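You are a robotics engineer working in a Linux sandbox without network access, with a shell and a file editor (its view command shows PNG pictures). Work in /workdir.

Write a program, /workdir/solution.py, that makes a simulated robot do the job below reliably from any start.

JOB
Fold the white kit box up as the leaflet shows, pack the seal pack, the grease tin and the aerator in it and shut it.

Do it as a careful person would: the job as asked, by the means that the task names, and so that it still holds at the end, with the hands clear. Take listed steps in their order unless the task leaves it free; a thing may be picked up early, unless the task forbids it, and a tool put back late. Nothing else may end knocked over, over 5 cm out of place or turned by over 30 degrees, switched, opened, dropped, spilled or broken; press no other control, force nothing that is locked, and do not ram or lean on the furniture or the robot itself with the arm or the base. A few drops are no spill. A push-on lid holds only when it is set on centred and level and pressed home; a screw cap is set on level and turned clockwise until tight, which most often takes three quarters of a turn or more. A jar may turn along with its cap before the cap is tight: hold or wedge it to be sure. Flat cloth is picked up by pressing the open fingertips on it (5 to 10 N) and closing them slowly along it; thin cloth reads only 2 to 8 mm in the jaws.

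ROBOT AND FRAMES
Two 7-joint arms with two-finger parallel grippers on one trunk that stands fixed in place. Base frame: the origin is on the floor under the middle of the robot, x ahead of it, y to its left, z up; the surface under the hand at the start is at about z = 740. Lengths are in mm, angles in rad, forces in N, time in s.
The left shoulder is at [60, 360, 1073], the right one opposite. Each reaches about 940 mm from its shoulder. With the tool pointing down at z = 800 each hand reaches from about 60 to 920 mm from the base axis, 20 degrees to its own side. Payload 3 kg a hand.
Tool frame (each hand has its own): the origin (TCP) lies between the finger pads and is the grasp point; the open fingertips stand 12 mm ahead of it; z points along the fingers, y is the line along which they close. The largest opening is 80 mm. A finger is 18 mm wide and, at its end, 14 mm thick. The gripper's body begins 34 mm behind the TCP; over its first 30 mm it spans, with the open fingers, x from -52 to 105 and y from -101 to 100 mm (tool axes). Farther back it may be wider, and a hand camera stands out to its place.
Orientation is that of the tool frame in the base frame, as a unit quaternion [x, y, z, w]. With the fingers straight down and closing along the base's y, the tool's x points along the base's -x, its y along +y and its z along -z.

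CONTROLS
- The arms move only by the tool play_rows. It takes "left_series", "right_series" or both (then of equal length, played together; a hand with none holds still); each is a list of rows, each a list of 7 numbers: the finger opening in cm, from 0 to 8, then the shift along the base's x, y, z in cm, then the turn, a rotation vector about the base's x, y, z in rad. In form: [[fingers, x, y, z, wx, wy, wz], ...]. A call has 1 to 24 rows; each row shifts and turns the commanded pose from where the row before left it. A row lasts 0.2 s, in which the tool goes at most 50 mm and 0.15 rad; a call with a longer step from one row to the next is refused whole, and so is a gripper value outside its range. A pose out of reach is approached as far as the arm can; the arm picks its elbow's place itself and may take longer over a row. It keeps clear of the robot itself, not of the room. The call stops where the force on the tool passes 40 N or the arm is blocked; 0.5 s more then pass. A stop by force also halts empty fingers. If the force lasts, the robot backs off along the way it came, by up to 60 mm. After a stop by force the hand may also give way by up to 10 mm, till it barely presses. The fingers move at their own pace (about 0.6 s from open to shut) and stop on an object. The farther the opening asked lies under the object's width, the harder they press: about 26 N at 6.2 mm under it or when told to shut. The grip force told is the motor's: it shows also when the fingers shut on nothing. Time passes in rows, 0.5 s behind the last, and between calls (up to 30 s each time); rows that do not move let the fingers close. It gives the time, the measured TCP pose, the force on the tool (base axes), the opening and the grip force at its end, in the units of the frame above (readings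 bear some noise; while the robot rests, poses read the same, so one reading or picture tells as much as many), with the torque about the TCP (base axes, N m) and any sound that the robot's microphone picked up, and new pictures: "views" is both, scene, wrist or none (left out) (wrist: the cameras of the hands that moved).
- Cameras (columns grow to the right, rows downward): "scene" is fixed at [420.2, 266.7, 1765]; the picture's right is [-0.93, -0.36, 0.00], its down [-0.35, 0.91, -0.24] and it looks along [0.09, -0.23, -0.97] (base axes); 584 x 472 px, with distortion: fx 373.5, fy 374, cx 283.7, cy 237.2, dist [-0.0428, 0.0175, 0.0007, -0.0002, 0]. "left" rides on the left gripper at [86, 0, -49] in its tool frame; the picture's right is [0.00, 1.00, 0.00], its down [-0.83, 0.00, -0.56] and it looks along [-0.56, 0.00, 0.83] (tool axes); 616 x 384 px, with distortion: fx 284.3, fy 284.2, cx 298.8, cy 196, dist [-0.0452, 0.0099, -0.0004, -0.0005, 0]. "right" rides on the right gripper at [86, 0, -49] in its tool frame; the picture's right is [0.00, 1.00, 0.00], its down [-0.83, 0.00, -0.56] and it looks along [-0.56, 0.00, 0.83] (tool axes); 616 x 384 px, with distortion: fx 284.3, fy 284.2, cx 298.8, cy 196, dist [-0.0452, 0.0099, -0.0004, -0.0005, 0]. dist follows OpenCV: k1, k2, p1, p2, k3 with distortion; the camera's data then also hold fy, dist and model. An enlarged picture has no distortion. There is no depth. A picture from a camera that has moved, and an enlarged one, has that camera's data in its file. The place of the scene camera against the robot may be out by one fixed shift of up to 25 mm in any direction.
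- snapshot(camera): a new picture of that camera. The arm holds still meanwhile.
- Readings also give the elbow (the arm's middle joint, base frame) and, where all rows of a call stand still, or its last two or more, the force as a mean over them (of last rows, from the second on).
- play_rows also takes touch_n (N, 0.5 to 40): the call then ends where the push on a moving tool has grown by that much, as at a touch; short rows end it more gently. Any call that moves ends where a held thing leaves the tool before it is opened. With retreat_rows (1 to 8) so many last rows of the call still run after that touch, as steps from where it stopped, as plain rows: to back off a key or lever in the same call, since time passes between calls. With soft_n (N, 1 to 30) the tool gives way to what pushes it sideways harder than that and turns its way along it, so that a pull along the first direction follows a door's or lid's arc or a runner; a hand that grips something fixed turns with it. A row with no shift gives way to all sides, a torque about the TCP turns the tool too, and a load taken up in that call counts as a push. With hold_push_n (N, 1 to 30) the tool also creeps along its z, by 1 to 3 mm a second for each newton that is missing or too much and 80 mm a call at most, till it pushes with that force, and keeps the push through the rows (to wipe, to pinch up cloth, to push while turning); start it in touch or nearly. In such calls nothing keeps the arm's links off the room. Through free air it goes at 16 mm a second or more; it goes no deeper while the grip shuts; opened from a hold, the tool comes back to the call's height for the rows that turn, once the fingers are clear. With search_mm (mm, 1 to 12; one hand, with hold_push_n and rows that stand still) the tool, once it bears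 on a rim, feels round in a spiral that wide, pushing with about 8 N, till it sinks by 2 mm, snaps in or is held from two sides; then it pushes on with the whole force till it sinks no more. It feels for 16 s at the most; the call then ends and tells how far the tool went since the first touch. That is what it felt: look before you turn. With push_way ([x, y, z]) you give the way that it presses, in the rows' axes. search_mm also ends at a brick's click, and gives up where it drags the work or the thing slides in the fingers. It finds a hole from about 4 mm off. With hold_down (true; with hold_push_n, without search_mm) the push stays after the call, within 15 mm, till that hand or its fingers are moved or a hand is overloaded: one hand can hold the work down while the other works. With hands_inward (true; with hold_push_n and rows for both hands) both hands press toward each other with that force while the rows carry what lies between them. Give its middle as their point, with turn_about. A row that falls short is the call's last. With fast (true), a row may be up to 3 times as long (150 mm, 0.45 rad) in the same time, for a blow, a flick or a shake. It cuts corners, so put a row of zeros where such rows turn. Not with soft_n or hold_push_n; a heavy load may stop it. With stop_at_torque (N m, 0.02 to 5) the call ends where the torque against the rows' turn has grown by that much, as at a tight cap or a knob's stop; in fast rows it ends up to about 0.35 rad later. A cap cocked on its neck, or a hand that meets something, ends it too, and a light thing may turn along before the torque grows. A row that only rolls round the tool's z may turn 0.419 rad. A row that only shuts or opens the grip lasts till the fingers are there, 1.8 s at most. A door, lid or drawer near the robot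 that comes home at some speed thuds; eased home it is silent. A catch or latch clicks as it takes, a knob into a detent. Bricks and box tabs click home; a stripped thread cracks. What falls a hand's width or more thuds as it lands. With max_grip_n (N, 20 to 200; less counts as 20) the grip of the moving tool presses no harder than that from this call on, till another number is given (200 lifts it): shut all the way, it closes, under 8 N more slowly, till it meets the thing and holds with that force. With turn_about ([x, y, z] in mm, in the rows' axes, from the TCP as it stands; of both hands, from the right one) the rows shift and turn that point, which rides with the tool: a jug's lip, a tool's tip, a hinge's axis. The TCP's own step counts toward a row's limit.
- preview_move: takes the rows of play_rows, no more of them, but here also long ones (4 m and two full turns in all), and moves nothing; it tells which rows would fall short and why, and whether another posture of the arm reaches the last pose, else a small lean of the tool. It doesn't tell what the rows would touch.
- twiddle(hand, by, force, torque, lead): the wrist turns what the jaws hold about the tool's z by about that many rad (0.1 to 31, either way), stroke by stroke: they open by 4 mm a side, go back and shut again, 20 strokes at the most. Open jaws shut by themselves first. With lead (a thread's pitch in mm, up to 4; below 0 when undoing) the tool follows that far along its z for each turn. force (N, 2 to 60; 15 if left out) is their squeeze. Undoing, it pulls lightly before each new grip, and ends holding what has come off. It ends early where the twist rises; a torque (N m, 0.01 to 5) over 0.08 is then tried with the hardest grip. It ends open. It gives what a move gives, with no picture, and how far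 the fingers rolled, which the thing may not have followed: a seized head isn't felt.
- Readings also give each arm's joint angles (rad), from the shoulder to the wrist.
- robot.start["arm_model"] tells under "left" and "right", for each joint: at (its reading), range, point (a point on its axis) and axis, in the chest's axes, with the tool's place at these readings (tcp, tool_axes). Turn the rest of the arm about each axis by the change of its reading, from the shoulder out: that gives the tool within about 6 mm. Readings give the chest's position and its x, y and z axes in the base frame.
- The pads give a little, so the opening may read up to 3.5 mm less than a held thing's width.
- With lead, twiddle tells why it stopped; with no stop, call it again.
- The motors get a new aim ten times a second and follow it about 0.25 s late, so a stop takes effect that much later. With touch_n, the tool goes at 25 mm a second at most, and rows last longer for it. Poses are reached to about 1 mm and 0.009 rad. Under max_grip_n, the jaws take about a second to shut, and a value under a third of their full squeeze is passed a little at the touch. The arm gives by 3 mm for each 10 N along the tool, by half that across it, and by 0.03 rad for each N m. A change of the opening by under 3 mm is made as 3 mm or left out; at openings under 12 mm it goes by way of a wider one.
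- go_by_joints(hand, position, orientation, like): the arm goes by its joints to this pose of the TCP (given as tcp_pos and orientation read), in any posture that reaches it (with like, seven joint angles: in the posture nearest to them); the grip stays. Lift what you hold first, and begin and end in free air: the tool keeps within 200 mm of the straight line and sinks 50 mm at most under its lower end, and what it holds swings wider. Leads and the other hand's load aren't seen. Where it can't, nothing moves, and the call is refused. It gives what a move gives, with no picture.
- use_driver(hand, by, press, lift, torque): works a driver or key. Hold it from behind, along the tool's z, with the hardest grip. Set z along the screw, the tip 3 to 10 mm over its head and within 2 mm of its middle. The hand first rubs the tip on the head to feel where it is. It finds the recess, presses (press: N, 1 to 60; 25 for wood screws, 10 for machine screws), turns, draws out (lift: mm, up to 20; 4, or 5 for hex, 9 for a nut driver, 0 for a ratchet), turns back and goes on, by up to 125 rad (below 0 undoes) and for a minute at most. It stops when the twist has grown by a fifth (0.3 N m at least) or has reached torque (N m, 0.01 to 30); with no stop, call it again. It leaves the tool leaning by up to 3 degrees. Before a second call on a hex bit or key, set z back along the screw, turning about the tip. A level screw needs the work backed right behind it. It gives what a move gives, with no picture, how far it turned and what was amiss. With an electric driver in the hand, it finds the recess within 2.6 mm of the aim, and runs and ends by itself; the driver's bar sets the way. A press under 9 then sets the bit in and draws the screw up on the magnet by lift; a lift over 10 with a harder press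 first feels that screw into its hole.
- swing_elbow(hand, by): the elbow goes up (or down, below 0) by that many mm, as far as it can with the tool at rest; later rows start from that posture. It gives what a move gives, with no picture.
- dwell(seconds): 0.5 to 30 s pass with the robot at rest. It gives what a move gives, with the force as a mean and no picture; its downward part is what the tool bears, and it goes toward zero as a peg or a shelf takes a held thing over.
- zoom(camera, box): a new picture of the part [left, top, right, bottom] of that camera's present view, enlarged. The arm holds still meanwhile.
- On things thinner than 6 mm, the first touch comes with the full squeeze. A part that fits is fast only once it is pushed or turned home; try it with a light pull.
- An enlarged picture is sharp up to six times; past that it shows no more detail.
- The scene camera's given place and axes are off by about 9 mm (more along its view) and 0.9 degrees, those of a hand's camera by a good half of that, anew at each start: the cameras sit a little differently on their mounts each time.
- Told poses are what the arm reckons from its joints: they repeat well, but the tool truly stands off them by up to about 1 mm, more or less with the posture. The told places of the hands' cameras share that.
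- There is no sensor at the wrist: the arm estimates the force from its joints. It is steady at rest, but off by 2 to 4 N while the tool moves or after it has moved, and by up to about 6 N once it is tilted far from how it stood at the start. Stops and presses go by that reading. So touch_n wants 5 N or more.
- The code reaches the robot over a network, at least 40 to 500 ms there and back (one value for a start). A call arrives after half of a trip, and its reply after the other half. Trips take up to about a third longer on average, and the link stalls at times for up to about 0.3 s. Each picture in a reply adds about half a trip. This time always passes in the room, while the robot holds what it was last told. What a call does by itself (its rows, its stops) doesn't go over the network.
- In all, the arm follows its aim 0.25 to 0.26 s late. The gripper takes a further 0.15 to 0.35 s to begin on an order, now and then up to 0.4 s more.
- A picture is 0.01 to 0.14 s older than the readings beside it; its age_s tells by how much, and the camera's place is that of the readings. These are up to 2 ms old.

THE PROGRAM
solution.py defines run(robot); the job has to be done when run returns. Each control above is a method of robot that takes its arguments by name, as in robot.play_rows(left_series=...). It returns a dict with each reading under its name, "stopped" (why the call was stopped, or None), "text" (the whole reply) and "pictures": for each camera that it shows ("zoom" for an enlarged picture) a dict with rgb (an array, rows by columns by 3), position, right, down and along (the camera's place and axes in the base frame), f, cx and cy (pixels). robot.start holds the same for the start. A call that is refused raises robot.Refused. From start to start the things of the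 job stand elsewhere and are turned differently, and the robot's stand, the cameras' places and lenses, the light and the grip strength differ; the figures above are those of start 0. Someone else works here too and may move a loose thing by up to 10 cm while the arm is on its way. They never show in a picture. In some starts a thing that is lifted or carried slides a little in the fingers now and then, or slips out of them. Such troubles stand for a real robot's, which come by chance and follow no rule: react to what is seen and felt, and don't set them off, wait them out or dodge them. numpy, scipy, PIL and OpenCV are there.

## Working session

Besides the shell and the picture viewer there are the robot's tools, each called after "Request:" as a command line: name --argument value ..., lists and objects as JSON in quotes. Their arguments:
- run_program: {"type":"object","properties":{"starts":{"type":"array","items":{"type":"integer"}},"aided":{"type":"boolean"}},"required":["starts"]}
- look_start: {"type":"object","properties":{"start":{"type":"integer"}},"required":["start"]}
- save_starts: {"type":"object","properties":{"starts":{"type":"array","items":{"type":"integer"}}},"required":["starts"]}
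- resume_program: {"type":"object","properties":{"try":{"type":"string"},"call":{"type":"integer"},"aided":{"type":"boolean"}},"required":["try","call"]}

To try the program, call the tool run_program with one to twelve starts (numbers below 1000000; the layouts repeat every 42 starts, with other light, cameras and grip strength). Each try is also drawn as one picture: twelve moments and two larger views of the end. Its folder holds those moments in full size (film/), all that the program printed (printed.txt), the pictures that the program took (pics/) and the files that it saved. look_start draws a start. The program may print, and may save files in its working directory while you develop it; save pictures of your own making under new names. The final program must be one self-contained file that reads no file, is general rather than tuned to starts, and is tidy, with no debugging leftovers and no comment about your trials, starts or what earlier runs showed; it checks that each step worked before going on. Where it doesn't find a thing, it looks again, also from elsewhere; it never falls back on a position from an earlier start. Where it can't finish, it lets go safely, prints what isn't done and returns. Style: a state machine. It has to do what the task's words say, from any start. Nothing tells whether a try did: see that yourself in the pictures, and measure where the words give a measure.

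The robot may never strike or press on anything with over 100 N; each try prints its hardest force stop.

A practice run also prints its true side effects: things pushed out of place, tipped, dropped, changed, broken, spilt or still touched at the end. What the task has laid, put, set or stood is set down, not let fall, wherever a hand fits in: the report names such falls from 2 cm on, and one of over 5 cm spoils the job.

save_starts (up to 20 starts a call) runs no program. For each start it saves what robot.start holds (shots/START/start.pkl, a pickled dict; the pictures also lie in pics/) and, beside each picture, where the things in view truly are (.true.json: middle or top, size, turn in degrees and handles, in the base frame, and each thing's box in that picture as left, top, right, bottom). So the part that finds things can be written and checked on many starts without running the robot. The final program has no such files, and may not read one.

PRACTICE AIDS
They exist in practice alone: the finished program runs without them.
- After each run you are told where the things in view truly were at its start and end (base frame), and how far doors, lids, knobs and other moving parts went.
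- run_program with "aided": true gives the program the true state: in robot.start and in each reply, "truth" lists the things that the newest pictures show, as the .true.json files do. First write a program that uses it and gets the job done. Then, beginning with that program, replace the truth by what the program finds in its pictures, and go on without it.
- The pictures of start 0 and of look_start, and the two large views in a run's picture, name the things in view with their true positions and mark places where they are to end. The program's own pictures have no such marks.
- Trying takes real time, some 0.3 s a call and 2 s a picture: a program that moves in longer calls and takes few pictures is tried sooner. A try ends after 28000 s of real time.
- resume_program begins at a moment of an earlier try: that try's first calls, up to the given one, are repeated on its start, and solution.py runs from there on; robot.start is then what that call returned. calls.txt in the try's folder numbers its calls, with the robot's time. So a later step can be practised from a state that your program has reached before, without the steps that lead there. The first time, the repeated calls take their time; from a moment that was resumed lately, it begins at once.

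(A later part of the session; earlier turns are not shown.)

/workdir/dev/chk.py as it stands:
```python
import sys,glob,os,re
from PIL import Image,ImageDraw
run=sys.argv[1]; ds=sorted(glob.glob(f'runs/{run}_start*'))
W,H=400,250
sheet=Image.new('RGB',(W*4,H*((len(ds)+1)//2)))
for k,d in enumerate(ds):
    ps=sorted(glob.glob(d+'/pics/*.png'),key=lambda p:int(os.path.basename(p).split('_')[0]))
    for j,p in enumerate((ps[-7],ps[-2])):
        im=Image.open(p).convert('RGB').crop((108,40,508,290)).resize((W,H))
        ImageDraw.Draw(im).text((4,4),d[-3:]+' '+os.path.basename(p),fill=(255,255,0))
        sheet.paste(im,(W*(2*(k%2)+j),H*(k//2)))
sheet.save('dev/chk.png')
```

View /workdir/dev/chk.png

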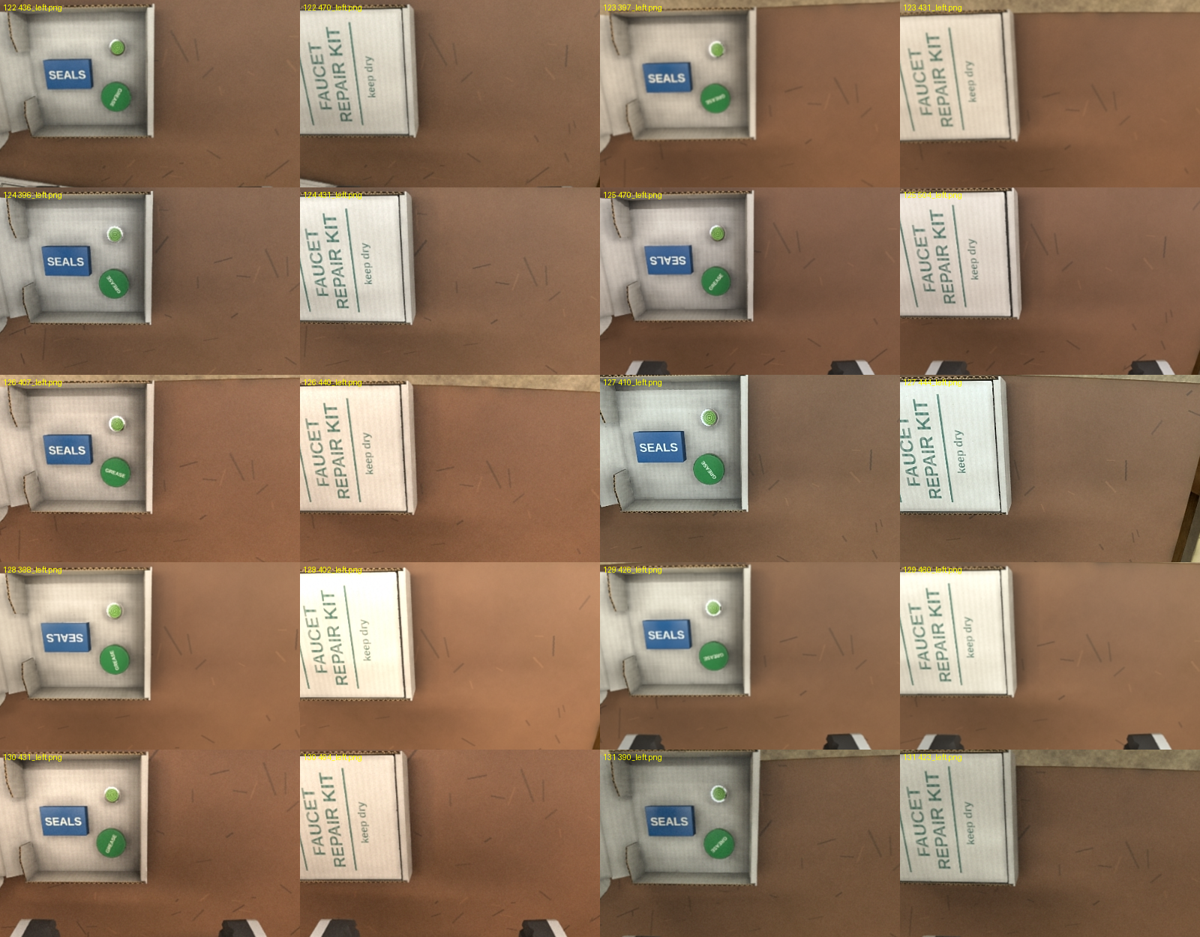

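Request:
run_program --starts '[132,133,134,135,136,137,138,139,140,141]'

```text
start 132: the program ran to its end; ended at 792 s after 378 calls; force stops 0; side effects: none; picture: runs/101_start132/film.png
truly, at the start (base frame, mm): white kit box middle [525.0, 43.0, 741.0], turned -172.0 degrees; seal pack middle [567.0, 428.0, 750.0], turned 154.0 degrees; white kit box inside top [525.0, 41.0, 743.0], turned -172.0 degrees; grease tin middle [680.0, 375.0, 750.0], turned -2.0 degrees; aerator middle [581.0, -484.0, 749.0], turned -43.0 degrees; white kit box left back ear middle [655.0, -61.0, 741.0], turned to 0.0 degrees (shut 90.0, open 0.0); white kit box left lid wing middle [662.0, -180.0, 741.0], turned to 0.0 degrees (shut 90.0, open 0.0); white kit box back wall middle [541.0, -77.0, 741.0], turned to -0.0 degrees (shut 90.0, open 0.0); white kit box lid middle [557.0, -191.0, 741.0], turned to 0.0 degrees (shut 90.0, open 0.0); white kit box inner wall middle [501.0, 216.0, 741.0], turned to 0.0 degrees (shut 90.0, open 0.0); leaflet middle [854.0, 31.0, 873.0], turned -91.0 degrees; white kit box wall top middle [505.0, 190.0, 741.0], turned to -0.0 degrees (shut 90.0, open 0.0); white kit box front wall middle [508.0, 163.0, 741.0], turned to -0.0 degrees (shut 90.0, open 0.0); white kit box left side middle [639.0, 59.0, 741.0], turned to 0.0 degrees (shut 90.0, open 0.0); white kit box right front ear middle [394.0, 149.0, 741.0], turned to -0.0 degrees (shut 90.0, open 0.0); white kit box lid flap middle [572.0, -301.0, 741.0], turned to 0.0 degrees (shut 90.0, open 0.0)
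truly, at the end (base frame, mm): white kit box inside top [522.0, 89.0, 743.0], turned -178.0 degrees; white kit box wall top middle [519.0, 184.0, 790.0], turned to 85.0 degrees (shut 90.0, open 0.0); white kit box front wall middle [519.0, 188.0, 766.0], turned to 89.4 degrees (shut 90.0, open 0.0); white kit box lid flap middle [519.0, 177.0, 768.0], turned to 88.8 degrees (shut 90.0, open 0.0); white kit box inner wall middle [519.0, 180.0, 766.0], turned to 94.1 degrees (shut 90.0, open 0.0); white kit box lid middle [522.0, 85.0, 789.0], turned to 91.2 degrees (shut 90.0, open 0.0); white kit box left lid wing middle [609.0, 91.0, 770.0], turned to 87.7 degrees (shut 90.0, open 0.0); white kit box left side middle [613.0, 93.0, 766.0], turned to 89.2 degrees (shut 90.0, open 0.0); white kit box back wall middle [524.0, -6.0, 766.0], turned to 89.4 degrees (shut 90.0, open 0.0); white kit box right lid wing middle [434.0, 86.0, 770.0], turned to 87.8 degrees (shut 90.0, open 0.0); white kit box right side middle [430.0, 88.0, 766.0], turned to 89.9 degrees (shut 90.0, open 0.0); leaflet middle [854.0, 31.0, 873.0], turned -91.0 degrees
truly, parts that move: white kit box left back ear turns from 90 (shut) to 0 (open) degrees: 0 at the start, -12 to 135 on the way, 89.6 at the end; white kit box left lid wing turns from 90 (shut) to 0 (open) degrees: 0 at the start, 0 to 102.8 on the way, 87.7 at the end; white kit box back wall turns from 90 (shut) to 0 (open) degrees: -0 at the start, -3.3 to 90.5 on the way, 89.4 at the end; white kit box lid turns from 90 (shut) to 0 (open) degrees: 0 at the start, -1.6 to 91.2 on the way, 91.2 at the end; white kit box inner wall turns from 90 (shut) to 0 (open) degrees: 0 at the start, 0 to 108.2 on the way, 94.1 at the end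; white kit box wall top turns from 90 (shut) to 0 (open) degrees: -0 at the start, -0 to 97.5 on the way, 85 at the end; white kit box front wall turns from 90 (shut) to 0 (open) degrees: -0 at the start, -0 to 91.2 on the way, 89.4 at the end; white kit box left side turns from 90 (shut) to 0 (open) degrees: 0 at the start, 0 to 141.6 on the way, 89.2 at the end
The box is folded, packed and shut.

start 133: the program ran to its end; ended at 723 s after 387 calls; force stops 0; side effects: none; picture: runs/101_start133/film.png
truly, at the start (base frame, mm): white kit box middle [623.0, 140.0, 741.0], turned 167.0 degrees; seal pack middle [453.0, 488.0, 750.0], turned -145.0 degrees; white kit box inside top [623.0, 138.0, 743.0], turned 167.0 degrees; grease tin middle [447.0, 263.0, 750.0], turned 84.0 degrees; white kit box back wall middle [597.0, 22.0, 741.0], turned to -0.0 degrees (shut 90.0, open 0.0); white kit box lid middle [571.0, -91.0, 741.0], turned to 0.0 degrees (shut 90.0, open 0.0); white kit box left back ear middle [709.0, -3.0, 741.0], turned to 0.0 degrees (shut 90.0, open 0.0); white kit box left lid wing middle [674.0, -117.0, 741.0], turned to 0.0 degrees (shut 90.0, open 0.0); white kit box right lid wing middle [467.0, -71.0, 741.0], turned to 0.0 degrees (shut 90.0, open 0.0); white kit box right back ear middle [484.0, 48.0, 741.0], turned to 0.0 degrees (shut 90.0, open 0.0); white kit box lid flap middle [547.0, -199.0, 741.0], turned to 0.0 degrees (shut 90.0, open 0.0); white kit box left side middle [736.0, 114.0, 741.0], turned to 0.0 degrees (shut 90.0, open 0.0); white kit box right side middle [511.0, 165.0, 741.0], turned to 0.0 degrees (shut 90.0, open 0.0); white kit box right front ear middle [538.0, 284.0, 741.0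], turned to -0.0 degrees (shut 90.0, open 0.0); white kit box front wall middle [650.0, 257.0, 741.0], turned to -0.0 degrees (shut 90.0, open 0.0); leaflet middle [942.0, 126.0, 873.0], turned -92.0 degrees
truly, at the end (base frame, mm): white kit box inside top [569.0, 87.0, 743.0], turned -180.0 degrees; white kit box wall top middle [569.0, 183.0, 790.0], turned to 84.6 degrees (shut 90.0, open 0.0); white kit box front wall middle [569.0, 186.0, 766.0], turned to 89.4 degrees (shut 90.0, open 0.0); white kit box inner wall middle [569.0, 179.0, 767.0], turned to 94.5 degrees (shut 90.0, open 0.0); white kit box lid flap middle [569.0, 175.0, 767.0], turned to 88.5 degrees (shut 90.0, open 0.0); white kit box lid middle [569.0, 84.0, 788.0], turned to 91.6 degrees (shut 90.0, open 0.0); white kit box left lid wing middle [657.0, 87.0, 769.0], turned to 87.7 degrees (shut 90.0, open 0.0); white kit box left side middle [661.0, 89.0, 766.0], turned to 89.2 degrees (shut 90.0, open 0.0); white kit box back wall middle [570.0, -8.0, 766.0], turned to 89.4 degrees (shut 90.0, open 0.0); white kit box right lid wing middle [482.0, 86.0, 769.0], turned to 87.8 degrees (shut 90.0, open 0.0); white kit box right side middle [478.0, 89.0, 766.0], turned to 89.9 degrees (shut 90.0, open 0.0); leaflet middle [942.0, 126.0, 873.0], turned -92.0 degrees
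truly, parts that move: white kit box back wall turns from 90 (shut) to 0 (open) degrees: -0 at the start, -2.7 to 90.5 on the way, 89.4 at the end; white kit box lid turns from 90 (shut) to 0 (open) degrees: 0 at the start, -1.5 to 91.6 on the way, 91.6 at the end; white kit box left back ear turns from 90 (shut) to 0 (open) degrees: 0 at the start, -9.8 to 134.9 on the way, 89.7 at the end; white kit box left lid wing turns from 90 (shut) to 0 (open) degrees: 0 at the start, 0 to 102.9 on the way, 87.7 at the end; white kit box right lid wing turns from 90 (shut) to 0 (open) degrees: 0 at the start, 0 to 103.7 on the way, 87.8 at the end; white kit box right back ear turns from 90 (shut) to 0 (open) degrees: 0 at the start, -19.7 to 134.7 on the way, 89.5 at the end; white kit box lid flap turns from 90 (shut) to 0 (open) degrees: 0 at the start, -14.6 to 105.2 on the way, 88.5 at the end; white kit box left side turns from 90 (shut) to 0 (open) degrees: 0 at the start, 0 to 140.6 on the way, 89.2 at the end
The box is folded, packed and shut.

start 134: the program ran to its end; ended at 755 s after 374 calls; force stops 0; side effects: none; picture: runs/101_start134/film.png
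truly, at the start (base frame, mm): white kit box middle [627.0, 99.0, 741.0], turned 170.0 degrees; seal pack middle [445.0, 217.0, 750.0], turned -24.0 degrees; white kit box inside top [626.0, 97.0, 743.0], turned 170.0 degrees; grease tin middle [629.0, 377.0, 750.0], turned 158.0 degrees; aerator middle [710.0, -383.0, 749.0], turned 116.0 degrees; white kit box right lid wing middle [479.0, -118.0, 741.0], turned to 0.0 degrees (shut 90.0, open 0.0); white kit box lid middle [584.0, -133.0, 741.0], turned to 0.0 degrees (shut 90.0, open 0.0); white kit box lid flap middle [564.0, -243.0, 741.0], turned to 0.0 degrees (shut 90.0, open 0.0); white kit box back wall middle [605.0, -20.0, 741.0], turned to -0.0 degrees (shut 90.0, open 0.0); white kit box right back ear middle [491.0, 2.0, 741.0], turned to 0.0 degrees (shut 90.0, open 0.0); white kit box left lid wing middle [688.0, -156.0, 741.0], turned to 0.0 degrees (shut 90.0, open 0.0); white kit box left back ear middle [719.0, -40.0, 741.0], turned to 0.0 degrees (shut 90.0, open 0.0); white kit box inner wall middle [658.0, 271.0, 741.0], turned to 0.0 degrees (shut 90.0, open 0.0); white kit box wall top middle [653.0, 245.0, 741.0], turned to -0.0 degrees (shut 90.0, open 0.0); white kit box right front ear middle [535.0, 240.0, 741.0], turned to -0.0 degrees (shut 90.0, open 0.0); white kit box front wall middle [648.0, 218.0, 741.0], turned to -0.0 degrees (shut 90.0, open 0.0)
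truly, at the end (base frame, mm): white kit box inside top [571.0, 93.0, 743.0], turned 180.0 degrees; white kit box wall top middle [571.0, 188.0, 790.0], turned to 85.7 degrees (shut 90.0, open 0.0); white kit box front wall middle [571.0, 191.0, 766.0], turned to 89.4 degrees (shut 90.0, open 0.0); white kit box lid flap middle [571.0, 180.0, 768.0], turned to 87.4 degrees (shut 90.0, open 0.0); white kit box inner wall middle [571.0, 184.0, 766.0], turned to 93.4 degrees (shut 90.0, open 0.0); white kit box lid middle [571.0, 88.0, 788.0], turned to 92.4 degrees (shut 90.0, open 0.0); white kit box left lid wing middle [659.0, 91.0, 770.0], turned to 87.7 degrees (shut 90.0, open 0.0); white kit box left side middle [663.0, 94.0, 766.0], turned to 89.3 degrees (shut 90.0, open 0.0); white kit box back wall middle [571.0, -3.0, 766.0], turned to 88.3 degrees (shut 90.0, open 0.0); white kit box right lid wing middle [483.0, 91.0, 770.0], turned to 87.8 degrees (shut 90.0, open 0.0); white kit box right side middle [480.0, 94.0, 766.0], turned to 90.0 degrees (shut 90.0, open 0.0); leaflet middle [964.0, -16.0, 873.0], turned -86.0 degrees
truly, parts that move: white kit box right lid wing turns from 90 (shut) to 0 (open) degrees: 0 at the start, 0 to 106.2 on the way, 87.8 at the end; white kit box lid turns from 90 (shut) to 0 (open) degrees: 0 at the start, -1.6 to 92.4 on the way, 92.4 at the end; white kit box lid flap turns from 90 (shut) to 0 (open) degrees: 0 at the start, -15.8 to 108.5 on the way, 87.4 at the end; white kit box back wall turns from 90 (shut) to 0 (open) degrees: -0 at the start, -2.8 to 90.5 on the way, 88.3 at the end; white kit box right back ear turns from 90 (shut) to 0 (open) degrees: 0 at the start, -20.4 to 134.7 on the way, 89.5 at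 the end; white kit box left lid wing turns from 90 (shut) to 0 (open) degrees: 0 at the start, 0 to 102.6 on the way, 87.7 at the end; white kit box left back ear turns from 90 (shut) to 0 (open) degrees: 0 at the start, -6.5 to 135.5 on the way, 90 at the end; white kit box inner wall turns from 90 (shut) to 0 (open) degrees: 0 at the start, 0 to 109.1 on the way, 93.4 at the end
The box is folded, packed and shut.

start 135: the program ran to its end; ended at 736 s after 397 calls; force stops 0; side effects: none; picture: runs/101_start135/film.png
truly, at the start (base frame, mm): white kit box middle [666.0, 48.0, 741.0], turned 143.0 degrees; seal pack middle [528.0, 422.0, 750.0], turned -104.0 degrees; white kit box inside top [665.0, 46.0, 743.0], turned 143.0 degrees; grease tin middle [656.0, 389.0, 750.0], turned 40.0 degrees; aerator middle [609.0, -474.0, 749.0], turned -110.0 degrees; white kit box right front ear middle [648.0, 215.0, 741.0], turned to -0.0 degrees (shut 90.0, open 0.0); white kit box lid middle [523.0, -140.0, 741.0], turned to 0.0 degrees (shut 90.0, open 0.0); white kit box right side middle [574.0, 118.0, 741.0], turned to 0.0 degrees (shut 90.0, open 0.0); white kit box lid flap middle [456.0, -229.0, 741.0], turned to 0.0 degrees (shut 90.0, open 0.0); white kit box right lid wing middle [437.0, -79.0, 741.0], turned to 0.0 degrees (shut 90.0, open 0.0); white kit box left lid wing middle [605.0, -207.0, 741.0], turned to 0.0 degrees (shut 90.0, open 0.0); white kit box back wall middle [593.0, -49.0, 741.0], turned to -0.0 degrees (shut 90.0, open 0.0); white kit box right back ear middle [501.0, 22.0, 741.0], turned to 0.0 degrees (shut 90.0, open 0.0); white kit box left back ear middle [685.0, -118.0, 741.0], turned to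 0.0 degrees (shut 90.0, open 0.0); white kit box front wall middle [739.0, 144.0, 741.0], turned to -0.0 degrees (shut 90.0, open 0.0); white kit box wall top middle [755.0, 166.0, 741.0], turned to -0.0 degrees (shut 90.0, open 0.0)
truly, at the end (base frame, mm): white kit box inside top [563.0, 86.0, 743.0], turned 179.0 degrees; white kit box wall top middle [565.0, 182.0, 790.0], turned to 84.5 degrees (shut 90.0, open 0.0); white kit box lid flap middle [565.0, 174.0, 768.0], turned to 89.0 degrees (shut 90.0, open 0.0); white kit box front wall middle [565.0, 185.0, 766.0], turned to 89.4 degrees (shut 90.0, open 0.0); white kit box inner wall middle [565.0, 178.0, 767.0], turned to 94.6 degrees (shut 90.0, open 0.0); white kit box lid middle [563.0, 83.0, 789.0], turned to 91.1 degrees (shut 90.0, open 0.0); white kit box left lid wing middle [651.0, 84.0, 770.0], turned to 87.7 degrees (shut 90.0, open 0.0); white kit box left side middle [655.0, 86.0, 766.0], turned to 89.2 degrees (shut 90.0, open 0.0); white kit box back wall middle [561.0, -9.0, 766.0], turned to 89.4 degrees (shut 90.0, open 0.0); white kit box right lid wing middle [476.0, 87.0, 770.0], turned to 87.8 degrees (shut 90.0, open 0.0); white kit box right side middle [472.0, 90.0, 766.0], turned to 89.9 degrees (shut 90.0, open 0.0); leaflet middle [970.0, 142.0, 873.0], turned -83.0 degrees
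truly, parts that move: white kit box right front ear turns from 90 (shut) to 0 (open) degrees: -0 at the start, -18.3 to 134.5 on the way, 89.6 at the end; white kit box lid turns from 90 (shut) to 0 (open) degrees: 0 at the start, -1.6 to 91.1 on the way, 91.1 at the end; white kit box right side turns from 90 (shut) to 0 (open) degrees: 0 at the start, 0 to 144.3 on the way, 89.9 at the end; white kit box lid flap turns from 90 (shut) to 0 (open) degrees: 0 at the start, -15.9 to 104.9 on the way, 89 at the end; white kit box right lid wing turns from 90 (shut) to 0 (open) degrees: 0 at the start, -0.3 to 103.4 on the way, 87.8 at the end; white kit box left lid wing turns from 90 (shut) to 0 (open) degrees: 0 at the start, 0 to 103.4 on the way, 87.7 at the end; white kit box back wall turns from 90 (shut) to 0 (open) degrees: -0 at the start, -2.8 to 90.5 on the way, 89.4 at the end; white kit box right back ear turns from 90 (shut) to 0 (open) degrees: 0 at the start, -18.7 to 135 on the way, 89.5 at the end
clear: the seal pack was not where it had been
The box is folded, packed and shut.

start 136: the program ran to its end; ended at 783 s after 401 calls; force stops 0; side effects: none; picture: runs/101_start136/film.png
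truly, at the start (base frame, mm): white kit box middle [655.0, 20.0, 741.0], turned 160.0 degrees; seal pack middle [601.0, 355.0, 750.0], turned 72.0 degrees; white kit box inside top [654.0, 18.0, 743.0], turned 160.0 degrees; grease tin middle [779.0, 295.0, 750.0], turned -69.0 degrees; aerator middle [574.0, -474.0, 749.0], turned 2.0 degrees; white kit box right front ear middle [589.0, 174.0, 741.0], turned to -0.0 degrees (shut 90.0, open 0.0); white kit box lid middle [573.0, -202.0, 741.0], turned to 0.0 degrees (shut 90.0, open 0.0); white kit box left lid wing middle [671.0, -242.0, 741.0], turned to 0.0 degrees (shut 90.0, open 0.0); white kit box back wall middle [613.0, -94.0, 741.0], turned to -0.0 degrees (shut 90.0, open 0.0); white kit box lid flap middle [534.0, -306.0, 741.0], turned to 0.0 degrees (shut 90.0, open 0.0); white kit box left back ear middle [721.0, -133.0, 741.0], turned to 0.0 degrees (shut 90.0, open 0.0); white kit box right side middle [546.0, 60.0, 741.0], turned to 0.0 degrees (shut 90.0, open 0.0); white kit box right lid wing middle [472.0, -168.0, 741.0], turned to 0.0 degrees (shut 90.0, open 0.0); white kit box right back ear middle [505.0, -53.0, 741.0], turned to 0.0 degrees (shut 90.0, open 0.0); white kit box wall top middle [706.0, 159.0, 741.0], turned to -0.0 degrees (shut 90.0, open 0.0); white kit box inner wall middle [715.0, 184.0, 741.0], turned to 0.0 degrees (shut 90.0, open 0.0)
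truly, at the end (base frame, mm): white kit box inside top [587.0, 97.0, 743.0], turned -180.0 degrees; white kit box wall top middle [586.0, 193.0, 790.0], turned to 85.4 degrees (shut 90.0, open 0.0); white kit box front wall middle [586.0, 196.0, 766.0], turned to 89.4 degrees (shut 90.0, open 0.0); white kit box inner wall middle [586.0, 189.0, 766.0], turned to 93.7 degrees (shut 90.0, open 0.0); white kit box lid flap middle [586.0, 185.0, 767.0], turned to 88.2 degrees (shut 90.0, open 0.0); white kit box lid middle [587.0, 93.0, 788.0], turned to 91.8 degrees (shut 90.0, open 0.0); white kit box left side middle [679.0, 100.0, 766.0], turned to 89.2 degrees (shut 90.0, open 0.0); white kit box back wall middle [588.0, 2.0, 766.0], turned to 89.0 degrees (shut 90.0, open 0.0); white kit box right lid wing middle [499.0, 95.0, 769.0], turned to 87.8 degrees (shut 90.0, open 0.0); white kit box right side middle [495.0, 98.0, 766.0], turned to 89.9 degrees (shut 90.0, open 0.0); leaflet middle [956.0, -103.0, 873.0], turned -98.0 degrees
truly, parts that move: white kit box right front ear turns from 90 (shut) to 0 (open) degrees: -0 at the start, -20.3 to 134.6 on the way, 89.6 at the end; white kit box lid turns from 90 (shut) to 0 (open) degrees: 0 at the start, -1.6 to 91.8 on the way, 91.8 at the end; white kit box left lid wing turns from 90 (shut) to 0 (open) degrees: 0 at the start, 0 to 103.3 on the way, 87.7 at the end; white kit box back wall turns from 90 (shut) to 0 (open) degrees: -0 at the start, -2.8 to 90.5 on the way, 89 at the end; white kit box lid flap turns from 90 (shut) to 0 (open) degrees: 0 at the start, -16.3 to 108 on the way, 88.2 at the end; white kit box left back ear turns from 90 (shut) to 0 (open) degrees: 0 at the start, -8.8 to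 135.8 on the way, 89.7 at the end; white kit box right side turns from 90 (shut) to 0 (open) degrees: 0 at the start, 0 to 145 on the way, 89.9 at the end; white kit box right lid wing turns from 90 (shut) to 0 (open) degrees: 0 at the start, 0 to 104.2 on the way, 87.8 at the end
The box is folded, packed and shut.

start 137: the program ran to its end; ended at 714 s after 378 calls; force stops 0; side effects: none; picture: runs/101_start137/film.png
truly, at the start (base frame, mm): white kit box middle [706.0, 146.0, 741.0], turned -174.0 degrees; seal pack middle [533.0, 413.0, 750.0], turned -155.0 degrees; white kit box inside top [706.0, 144.0, 743.0], turned -174.0 degrees; grease tin middle [526.0, 522.0, 750.0], turned -88.0 degrees; aerator middle [504.0, -279.0, 749.0], turned 108.0 degrees; white kit box right lid wing middle [624.0, -103.0, 741.0], turned to 0.0 degrees (shut 90.0, open 0.0); white kit box lid middle [729.0, -89.0, 741.0], turned to 0.0 degrees (shut 90.0, open 0.0); white kit box right back ear middle [603.0, 15.0, 741.0], turned to 0.0 degrees (shut 90.0, open 0.0); white kit box lid flap middle [740.0, -200.0, 741.0], turned to 0.0 degrees (shut 90.0, open 0.0); white kit box back wall middle [718.0, 26.0, 741.0], turned to -0.0 degrees (shut 90.0, open 0.0); white kit box right front ear middle [579.0, 256.0, 741.0], turned to -0.0 degrees (shut 90.0, open 0.0); white kit box left lid wing middle [835.0, -82.0, 741.0], turned to 0.0 degrees (shut 90.0, open 0.0); white kit box right side middle [591.0, 134.0, 741.0], turned to 0.0 degrees (shut 90.0, open 0.0); white kit box left back ear middle [833.0, 37.0, 741.0], turned to 0.0 degrees (shut 90.0, open 0.0); white kit box inner wall middle [689.0, 320.0, 741.0], turned to 0.0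 degrees (shut 90.0, open 0.0); white kit box wall top middle [692.0, 293.0, 741.0], turned to -0.0 degrees (shut 90.0, open 0.0)
truly, at the end (base frame, mm): white kit box inside top [554.0, 90.0, 743.0], turned -178.0 degrees; white kit box wall top middle [551.0, 186.0, 790.0], turned to 85.8 degrees (shut 90.0, open 0.0); white kit box lid flap middle [551.0, 178.0, 769.0], turned to 89.3 degrees (shut 90.0, open 0.0); white kit box front wall middle [551.0, 189.0, 766.0], turned to 89.4 degrees (shut 90.0, open 0.0); white kit box inner wall middle [551.0, 182.0, 766.0], turned to 93.4 degrees (shut 90.0, open 0.0); white kit box lid middle [554.0, 87.0, 789.0], turned to 90.8 degrees (shut 90.0, open 0.0); white kit box left lid wing middle [642.0, 93.0, 770.0], turned to 87.7 degrees (shut 90.0, open 0.0); white kit box left side middle [646.0, 95.0, 766.0], turned to 89.2 degrees (shut 90.0, open 0.0); white kit box back wall middle [557.0, -5.0, 766.0], turned to 89.6 degrees (shut 90.0, open 0.0); white kit box right lid wing middle [466.0, 87.0, 770.0], turned to 87.8 degrees (shut 90.0, open 0.0); white kit box right side middle [462.0, 89.0, 766.0], turned to 89.9 degrees (shut 90.0, open 0.0); white kit box right back ear middle [492.0, -3.0, 765.0], turned to 89.6 degrees (shut 90.0, open 0.0)
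truly, parts that move: white kit box right lid wing turns from 90 (shut) to 0 (open) degrees: 0 at the start, 0 to 104.8 on the way, 87.8 at the end; white kit box lid turns from 90 (shut) to 0 (open) degrees: 0 at the start, -1.6 to 90.8 on the way, 90.8 at the end; white kit box right back ear turns from 90 (shut) to 0 (open) degrees: 0 at the start, -9.3 to 135.7 on the way, 89.6 at the end; white kit box lid flap turns from 90 (shut) to 0 (open) degrees: 0 at the start, -16 to 108.7 on the way, 89.3 at the end; white kit box back wall turns from 90 (shut) to 0 (open) degrees: -0 at the start, -3.1 to 90.5 on the way, 89.6 at the end; white kit box right front ear turns from 90 (shut) to 0 (open) degrees: -0 at the start, -9 to 134.5 on the way, 89.6 at the end; white kit box left lid wing turns from 90 (shut) to 0 (open) degrees: 0 at the start, 0 to 103.2 on the way, 87.7 at the end; white kit box right side turns from 90 (shut) to 0 (open) degrees: 0 at the start, 0 to 140.3 on the way, 89.9 at the end
The box is folded, packed and shut.

start 138: the program ran to its end; ended at 789 s after 399 calls; force stops 0; side effects: none; picture: runs/101_start138/film.png
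truly, at the start (base frame, mm): white kit box middle [585.0, 95.0, 741.0], turned 179.0 degrees; seal pack middle [421.0, 340.0, 750.0], turned 84.0 degrees; white kit box inside top [585.0, 93.0, 743.0], turned 179.0 degrees; grease tin middle [712.0, 446.0, 750.0], turned 48.0 degrees; aerator middle [430.0, -167.0, 749.0], turned -165.0 degrees; white kit box right back ear middle [467.0, -23.0, 741.0], turned to 0.0 degrees (shut 90.0, open 0.0); white kit box right lid wing middle [474.0, -142.0, 741.0], turned to 0.0 degrees (shut 90.0, open 0.0); white kit box right front ear middle [472.0, 220.0, 741.0], turned to -0.0 degrees (shut 90.0, open 0.0); white kit box back wall middle [582.0, -26.0, 741.0], turned to -0.0 degrees (shut 90.0, open 0.0); white kit box lid middle [580.0, -141.0, 741.0], turned to 0.0 degrees (shut 90.0, open 0.0); white kit box inner wall middle [589.0, 270.0, 741.0], turned to 0.0 degrees (shut 90.0, open 0.0); white kit box right side middle [469.0, 98.0, 741.0], turned to 0.0 degrees (shut 90.0, open 0.0); white kit box wall top middle [588.0, 243.0, 741.0], turned to -0.0 degrees (shut 90.0, open 0.0); white kit box front wall middle [587.0, 216.0, 741.0], turned to -0.0 degrees (shut 90.0, open 0.0); white kit box lid flap middle [578.0, -252.0, 741.0], turned to 0.0 degrees (shut 90.0, open 0.0); white kit box left lid wing middle [686.0, -146.0, 741.0], turned to 0.0 degrees (shut 90.0, open 0.0)
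truly, at the end (base frame, mm): white kit box inside top [516.0, 107.0, 743.0], turned 178.0 degrees; white kit box wall top middle [519.0, 203.0, 790.0], turned to 85.3 degrees (shut 90.0, open 0.0); white kit box front wall middle [519.0, 206.0, 766.0], turned to 89.4 degrees (shut 90.0, open 0.0); white kit box inner wall middle [519.0, 199.0, 766.0], turned to 93.8 degrees (shut 90.0, open 0.0); white kit box lid flap middle [519.0, 195.0, 767.0], turned to 89.2 degrees (shut 90.0, open 0.0); white kit box lid middle [516.0, 104.0, 788.0], turned to 91.0 degrees (shut 90.0, open 0.0); white kit box left lid wing middle [604.0, 104.0, 769.0], turned to 87.7 degrees (shut 90.0, open 0.0); white kit box left side middle [608.0, 106.0, 766.0], turned to 89.2 degrees (shut 90.0, open 0.0); white kit box back wall middle [513.0, 13.0, 766.0], turned to 89.9 degrees (shut 90.0, open 0.0); white kit box right lid wing middle [429.0, 110.0, 769.0], turned to 87.8 degrees (shut 90.0, open 0.0); white kit box right side middle [425.0, 112.0, 766.0], turned to 89.9 degrees (shut 90.0, open 0.0); leaflet middle [883.0, 155.0, 873.0], turned -76.0 degrees
truly, parts that move: white kit box right back ear turns from 90 (shut) to 0 (open) degrees: 0 at the start, -14.1 to 135 on the way, 89.6 at the end; white kit box right lid wing turns from 90 (shut) to 0 (open) degrees: 0 at the start, 0 to 103.9 on the way, 87.8 at the end; white kit box right front ear turns from 90 (shut) to 0 (open) degrees: -0 at the start, -13.8 to 134.4 on the way, 89.6 at the end; white kit box back wall turns from 90 (shut) to 0 (open) degrees: -0 at the start, -2.9 to 90.5 on the way, 89.9 at the end; white kit box lid turns from 90 (shut) to 0 (open) degrees: 0 at the start, -1.6 to 91 on the way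, 91 at the end; white kit box inner wall turns from 90 (shut) to 0 (open) degrees: 0 at the start, 0 to 108.7 on the way, 93.8 at the end; white kit box right side turns from 90 (shut) to 0 (open) degrees: 0 at the start, 0 to 142.6 on the way, 89.9 at the end; white kit box wall top turns from 90 (shut) to 0 (open) degrees: -0 at the start, -0 to 97.5 on the way, 85.3 at the end
back_wall: stopped in row 6 (left hand): the held thing left the tool; the commanded pose is now the measured one
The box is folded, packed and shut.

start 139: the program ran to its end; ended at 700 s after 383 calls; force stops 0; side effects: none; picture: runs/101_start139/film.png
truly, at the start (base frame, mm): white kit box middle [627.0, 112.0, 741.0], turned 155.0 degrees; seal pack middle [752.0, 383.0, 750.0], turned -110.0 degrees; white kit box inside top [626.0, 111.0, 743.0], turned 155.0 degrees; grease tin middle [501.0, 447.0, 750.0], turned 96.0 degrees; aerator middle [679.0, -328.0, 749.0], turned -89.0 degrees; white kit box left lid wing middle [621.0, -149.0, 741.0], turned to 0.0 degrees (shut 90.0, open 0.0); white kit box left back ear middle [680.0, -46.0, 741.0], turned to 0.0 degrees (shut 90.0, open 0.0); white kit box right front ear middle [574.0, 272.0, 741.0], turned to -0.0 degrees (shut 90.0, open 0.0); white kit box lid middle [526.0, -102.0, 741.0], turned to 0.0 degrees (shut 90.0, open 0.0); white kit box back wall middle [575.0, 3.0, 741.0], turned to -0.0 degrees (shut 90.0, open 0.0); white kit box lid flap middle [479.0, -202.0, 741.0], turned to 0.0 degrees (shut 90.0, open 0.0); white kit box inner wall middle [701.0, 271.0, 741.0], turned to 0.0 degrees (shut 90.0, open 0.0); white kit box wall top middle [690.0, 246.0, 741.0], turned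 to -0.0 degrees (shut 90.0, open 0.0); white kit box left side middle [731.0, 63.0, 741.0], turned to 0.0 degrees (shut 90.0, open 0.0); white kit box front wall middle [678.0, 222.0, 741.0], turned to -0.0 degrees (shut 90.0, open 0.0); white kit box right side middle [522.0, 162.0, 741.0], turned to 0.0 degrees (shut 90.0, open 0.0)
truly, at the end (base frame, mm): white kit box inside top [562.0, 89.0, 743.0], turned -179.0 degrees; white kit box wall top middle [562.0, 184.0, 790.0], turned to 85.2 degrees (shut 90.0, open 0.0); white kit box front wall middle [562.0, 188.0, 766.0], turned to 89.4 degrees (shut 90.0, open 0.0); white kit box lid flap middle [562.0, 176.0, 768.0], turned to 87.9 degrees (shut 90.0, open 0.0); white kit box inner wall middle [562.0, 180.0, 766.0], turned to 93.9 degrees (shut 90.0, open 0.0); white kit box lid middle [562.0, 85.0, 788.0], turned to 92.0 degrees (shut 90.0, open 0.0); white kit box left lid wing middle [650.0, 88.0, 770.0], turned to 87.7 degrees (shut 90.0, open 0.0); white kit box left side middle [654.0, 92.0, 766.0], turned to 89.2 degrees (shut 90.0, open 0.0); white kit box back wall middle [563.0, -6.0, 766.0], turned to 88.6 degrees (shut 90.0, open 0.0); white kit box right lid wing middle [475.0, 87.0, 770.0], turned to 87.7 degrees (shut 90.0, open 0.0); white kit box right side middle [471.0, 90.0, 766.0], turned to 89.5 degrees (shut 90.0, open 0.0); white kit box right back ear middle [499.0, -3.0, 766.0], turned to 89.5 degrees (shut 90.0, open 0.0); leaflet middle [925.0, 49.0, 873.0], turned -94.0 degrees
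truly, parts that move: white kit box left lid wing turns from 90 (shut) to 0 (open) degrees: 0 at the start, 0 to 103.2 on the way, 87.7 at the end; white kit box left back ear turns from 90 (shut) to 0 (open) degrees: 0 at the start, -11 to 135.3 on the way, 89.6 at the end; white kit box right front ear turns from 90 (shut) to 0 (open) degrees: -0 at the start, -8.1 to 134.9 on the way, 89.6 at the end; white kit box lid turns from 90 (shut) to 0 (open) degrees: 0 at the start, -1.6 to 92 on the way, 92 at the end; white kit box back wall turns from 90 (shut) to 0 (open) degrees: -0 at the start, -2.8 to 90.5 on the way, 88.6 at the end; white kit box lid flap turns from 90 (shut) to 0 (open) degrees: 0 at the start, -15.7 to 107.3 on the way, 87.9 at the end; white kit box inner wall turns from 90 (shut) to 0 (open) degrees: 0 at the start, 0 to 108.8 on the way, 93.9 at the end; white kit box wall top turns from 90 (shut) to 0 (open) degrees: -0 at the start, -0 to 97.2 on the way, 85.2 at the end
The box is folded, packed and shut.

start 140: the program ran to its end; ended at 788 s after 382 calls; force stops 0; side effects: none; picture: runs/101_start140/film.png
truly, at the start (base frame, mm): white kit box middle [645.0, 166.0, 741.0], turned 169.0 degrees; seal pack middle [459.0, 405.0, 750.0], turned -160.0 degrees; white kit box inside top [645.0, 164.0, 743.0], turned 169.0 degrees; grease tin middle [611.0, 470.0, 750.0], turned 112.0 degrees; aerator middle [559.0, -382.0, 749.0], turned 35.0 degrees; white kit box lid flap middle [578.0, -175.0, 741.0], turned to 0.0 degrees (shut 90.0, open 0.0); white kit box lid middle [599.0, -66.0, 741.0], turned to 0.0 degrees (shut 90.0, open 0.0); white kit box right lid wing middle [495.0, -49.0, 741.0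], turned to 0.0 degrees (shut 90.0, open 0.0); white kit box left lid wing middle [703.0, -90.0, 741.0], turned to 0.0 degrees (shut 90.0, open 0.0); white kit box back wall middle [622.0, 47.0, 741.0], turned to -0.0 degrees (shut 90.0, open 0.0); white kit box right back ear middle [508.0, 70.0, 741.0], turned to 0.0 degrees (shut 90.0, open 0.0); white kit box right front ear middle [555.0, 308.0, 741.0], turned to -0.0 degrees (shut 90.0, open 0.0); white kit box left back ear middle [735.0, 25.0, 741.0], turned to 0.0 degrees (shut 90.0, open 0.0); white kit box right side middle [531.0, 188.0, 741.0], turned to 0.0 degrees (shut 90.0, open 0.0); white kit box wall top middle [674.0, 311.0, 741.0], turned to -0.0 degrees (shut 90.0, open 0.0); white kit box inner wall middle [679.0, 337.0, 741.0], turned to 0.0 degrees (shut 90.0, open 0.0)
truly, at the end (base frame, mm): white kit box inside top [575.0, 94.0, 743.0], turned -179.0 degrees; white kit box wall top middle [573.0, 189.0, 790.0], turned to 83.5 degrees (shut 90.0, open 0.0); white kit box front wall middle [573.0, 193.0, 766.0], turned to 89.4 degrees (shut 90.0, open 0.0); white kit box lid flap middle [573.0, 181.0, 768.0], turned to 87.2 degrees (shut 90.0, open 0.0); white kit box inner wall middle [573.0, 186.0, 767.0], turned to 95.6 degrees (shut 90.0, open 0.0); white kit box lid middle [575.0, 89.0, 788.0], turned to 92.6 degrees (shut 90.0, open 0.0); white kit box left lid wing middle [663.0, 94.0, 770.0], turned to 87.7 degrees (shut 90.0, open 0.0); white kit box left side middle [667.0, 97.0, 766.0], turned to 89.3 degrees (shut 90.0, open 0.0); white kit box back wall middle [576.0, -2.0, 766.0], turned to 88.0 degrees (shut 90.0, open 0.0); white kit box right lid wing middle [487.0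, 91.0, 770.0], turned to 87.8 degrees (shut 90.0, open 0.0); white kit box right side middle [483.0, 94.0, 766.0], turned to 90.0 degrees (shut 90.0, open 0.0); leaflet middle [895.0, -22.0, 873.0], turned -92.0 degrees
truly, parts that move: white kit box lid flap turns from 90 (shut) to 0 (open) degrees: 0 at the start, -16.1 to 109.4 on the way, 87.2 at the end; white kit box lid turns from 90 (shut) to 0 (open) degrees: 0 at the start, -1.6 to 92.6 on the way, 92.6 at the end; white kit box right lid wing turns from 90 (shut) to 0 (open) degrees: 0 at the start, 0 to 106.1 on the way, 87.8 at the end; white kit box left lid wing turns from 90 (shut) to 0 (open) degrees: 0 at the start, 0 to 102.9 on the way, 87.7 at the end; white kit box back wall turns from 90 (shut) to 0 (open) degrees: -0 at the start, -2.8 to 90.5 on the way, 88 at the end; white kit box right back ear turns from 90 (shut) to 0 (open) degrees: 0 at the start, -21.8 to 134.6 on the way, 89.5 at the end; white kit box right front ear turns from 90 (shut) to 0 (open) degrees: -0 at the start, -21.4 to 134.8 on the way, 89.6 at the end; white kit box left back ear turns from 90 (shut) to 0 (open) degrees: 0 at the start, -11.9 to 134.7 on the way, 89.8 at the end
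The box is folded, packed and shut.

start 141: the program ran to its end; ended at 857 s after 416 calls; force stops 1, the hardest at 40 N; side effects: none; picture: runs/101_start141/film.png
truly, at the start (base frame, mm): white kit box middle [562.0, 34.0, 741.0], turned -172.0 degrees; seal pack middle [601.0, 435.0, 750.0], turned 130.0 degrees; white kit box inside top [563.0, 32.0, 743.0], turned -172.0 degrees; grease tin middle [510.0, 334.0, 750.0], turned 73.0 degrees; aerator middle [694.0, -376.0, 749.0], turned 158.0 degrees; white kit box back wall middle [579.0, -86.0, 741.0], turned to -0.0 degrees (shut 90.0, open 0.0); white kit box inner wall middle [538.0, 207.0, 741.0], turned to 0.0 degrees (shut 90.0, open 0.0); white kit box lid middle [596.0, -200.0, 741.0], turned to 0.0 degrees (shut 90.0, open 0.0); white kit box wall top middle [541.0, 181.0, 741.0], turned to -0.0 degrees (shut 90.0, open 0.0); white kit box right lid wing middle [492.0, -218.0, 741.0], turned to 0.0 degrees (shut 90.0, open 0.0); white kit box right back ear middle [465.0, -101.0, 741.0], turned to 0.0 degrees (shut 90.0, open 0.0); white kit box front wall middle [545.0, 153.0, 741.0], turned to -0.0 degrees (shut 90.0, open 0.0); white kit box right front ear middle [431.0, 139.0, 741.0], turned to -0.0 degrees (shut 90.0, open 0.0); white kit box left lid wing middle [701.0, -188.0, 741.0], turned to 0.0 degrees (shut 90.0, open 0.0); white kit box left back ear middle [694.0, -69.0, 741.0], turned to 0.0 degrees (shut 90.0, open 0.0); white kit box lid flap middle [612.0, -310.0, 741.0], turned to 0.0 degrees (shut 90.0, open 0.0)
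truly, at the end (base frame, mm): white kit box inside top [565.0, 88.0, 743.0], turned -178.0 degrees; white kit box wall top middle [561.0, 183.0, 790.0], turned to 85.2 degrees (shut 90.0, open 0.0); white kit box front wall middle [561.0, 187.0, 766.0], turned to 89.4 degrees (shut 90.0, open 0.0); white kit box inner wall middle [561.0, 179.0, 766.0], turned to 93.9 degrees (shut 90.0, open 0.0); white kit box lid flap middle [561.0, 176.0, 766.0], turned to 89.4 degrees (shut 90.0, open 0.0); white kit box lid middle [565.0, 85.0, 788.0], turned to 90.9 degrees (shut 90.0, open 0.0); white kit box left lid wing middle [652.0, 91.0, 769.0], turned to 87.7 degrees (shut 90.0, open 0.0); white kit box left side middle [656.0, 93.0, 766.0], turned to 89.3 degrees (shut 90.0, open 0.0); white kit box back wall middle [568.0, -7.0, 766.0], turned to 90.3 degrees (shut 90.0, open 0.0); white kit box right lid wing middle [477.0, 85.0, 769.0], turned to 87.8 degrees (shut 90.0, open 0.0); white kit box right side middle [473.0, 86.0, 766.0], turned to 90.0 degrees (shut 90.0, open 0.0); leaflet middle [931.0, -7.0, 873.0], turned -83.0 degrees
truly, parts that move: white kit box back wall turns from 90 (shut) to 0 (open) degrees: -0 at the start, -2.8 to 90.5 on the way, 90.3 at the end; white kit box inner wall turns from 90 (shut) to 0 (open) degrees: 0 at the start, 0 to 109.6 on the way, 93.9 at the end; white kit box lid turns from 90 (shut) to 0 (open) degrees: 0 at the start, -1.6 to 90.9 on the way, 90.9 at the end; white kit box wall top turns from 90 (shut) to 0 (open) degrees: -0 at the start, -0 to 97.2 on the way, 85.2 at the end; white kit box right lid wing turns from 90 (shut) to 0 (open) degrees: 0 at the start, 0 to 108.4 on the way, 87.8 at the end;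 white kit box right back ear turns from 90 (shut) to 0 (open) degrees: 0 at the start, -23.7 to 135.2 on the way, 89.8 at the end; white kit box front wall turns from 90 (shut) to 0 (open) degrees: -0 at the start, -0 to 91.3 on the way, 89.4 at the end; white kit box right front ear turns from 90 (shut) to 0 (open) degrees: -0 at the start, -23.3 to 134.6 on the way, 89.6 at the end
clear: stopped in row 2 (left hand): the held thing left the tool; the commanded pose is now the measured one
sides: stopped in row 6 (left hand): the force on the tool passed its limit at 40 N (the readings are from after the stop); the commanded pose is now the measured one
pack: stopped in row 4 (right hand): the held thing left the tool; the commanded pose is now the measured one
The box is folded, packed and shut.
```

```bash
cd /workdir; cmp solution.py /tmp/final_v1.py && cmp solution.py runs/101_start141/solution.py && echo same; python3 dev/chk.py 101; python3 -c "
from PIL import Image
im=Image.open('dev/chk.png'); im.resize((im.width*3//4,im.height*3//4)).save('dev/chk.png')"; grep -c 'left the tool' runs/{098,099,100,101}_*/printed.txt | grep -v ':0'; grep -l 'folded, packed and shut' runs/{098,099,100,101}_*/printed.txt | wc -l; grep -H 'not where\|came down' runs/{098,099,100,101}_*/printed.txt; grep -nE '#' solution.py | cut -c1-150
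```

```text
same
runs/098_start105/printed.txt:3
runs/099_start116/printed.txt:2
runs/099_start121/printed.txt:1
runs/100_start125/printed.txt:1
runs/101_start138/printed.txt:1
runs/101_start141/printed.txt:2
42
runs/098_start111/printed.txt:pack: a finger came down on something by the seal pack
runs/099_start117/printed.txt:clear: the seal pack was not where it had been
runs/100_start130/printed.txt:pack: the aerator was not where it had been
runs/101_start135/printed.txt:clear: the seal pack was not where it had been
17:BENCH = 740.0                       # height of the bench top
18:CARD = 2.8                          # thickness of the card
19:TIP = 13.1                          # fingertips ahead of the TCP
20:FINGER = 14.0                       # thickness of a fingertip
36:REACH = 770.0                       # from the shoulder, with the fingers straight down on the bench
64:# ---------------------------------------------------------------------------- the box
163:# ---------------------------------------------------------------------------- seeing
166:MOUNT_SPREAD = vec(5, 5, 5, 0.01, 0.01, 0.01)       # how far a hand camera may sit off: mm, rad
490:# ---------------------------------------------------------------------------- moving
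679:# ---------------------------------------------------------------------------- the job
681:# The shapes that the front wall and the lid go through, by their creases.
687:# Where the left hand looks over the bench from: x, y, z, spin, lean. The right hand mirrors it.
689:# The outline that the hands need for folding, in the box frame.
692:# Any nearer to the robot, the arm can't fold itself enough to get at the lid's near wing.
708:    # ---- the box frame
741:    # ---- small moves and checks
804:    # ---- finding everything
864:    # ---- making room
929:                with suppress(Trouble):     # the next look shows how far it got
968:    # ---- side walls and ears
1091:    # ---- the rolled front wall
1202:    # ---- back wall, wings and flap
1322:    # ---- the items
1452:        if name in inside:          # it has fallen in: if the fingers get at it, it gets one try at being laid anew
1466:    # ---- shutting
1526:        with suppress(Trouble):     # if a wing catches, the next look shows it
1564:    # ---- when a step fails
```

View /workdir/dev/chk.png

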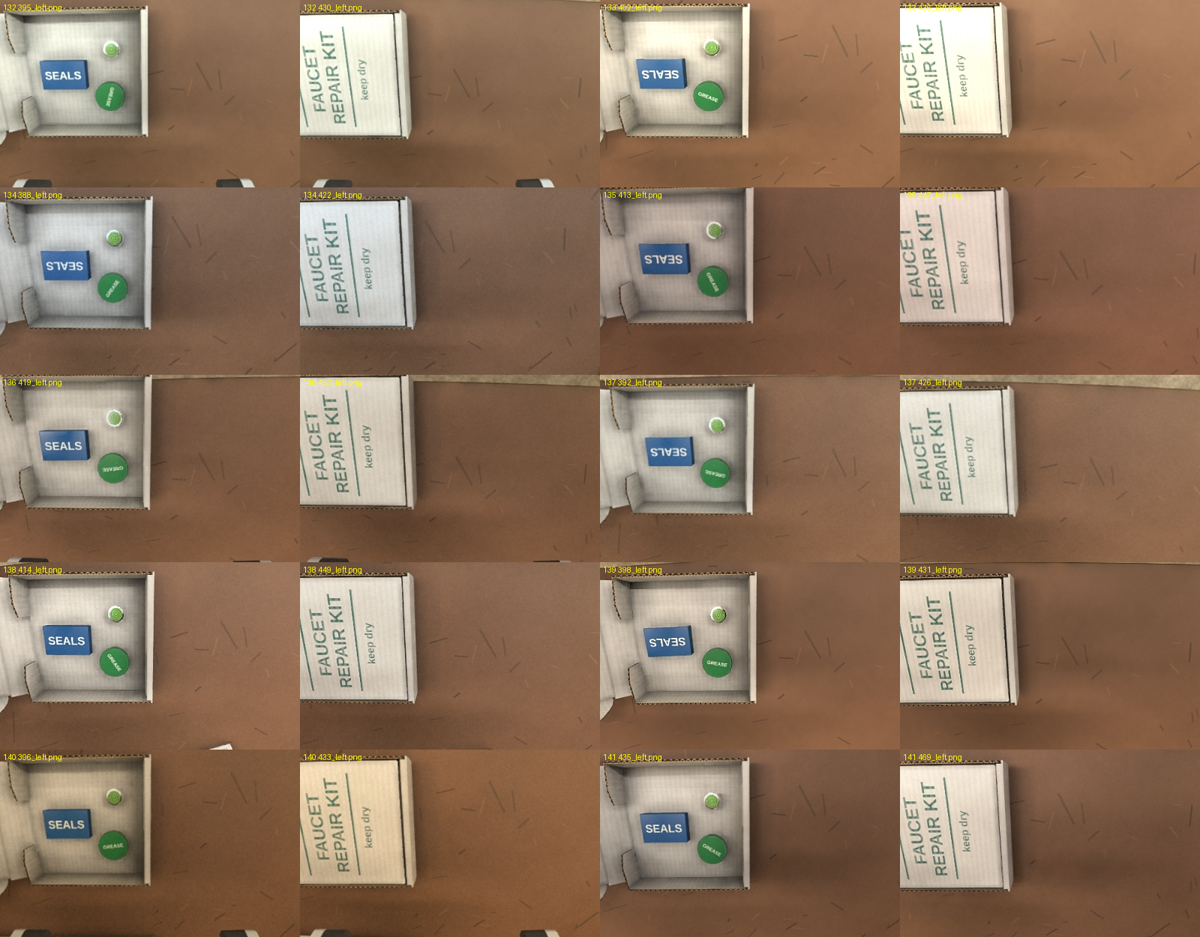

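```bash
cd /workdir && cmp solution.py /tmp/final_v1.py && echo identical && python3 -m py_compile solution.py && echo compiles && wc -l solution.py && grep -nE "truth|open\(|pickle|imread|imwrite|np\.load" solution.py || true
```

```text
identical
compiles
1618 solution.py
```

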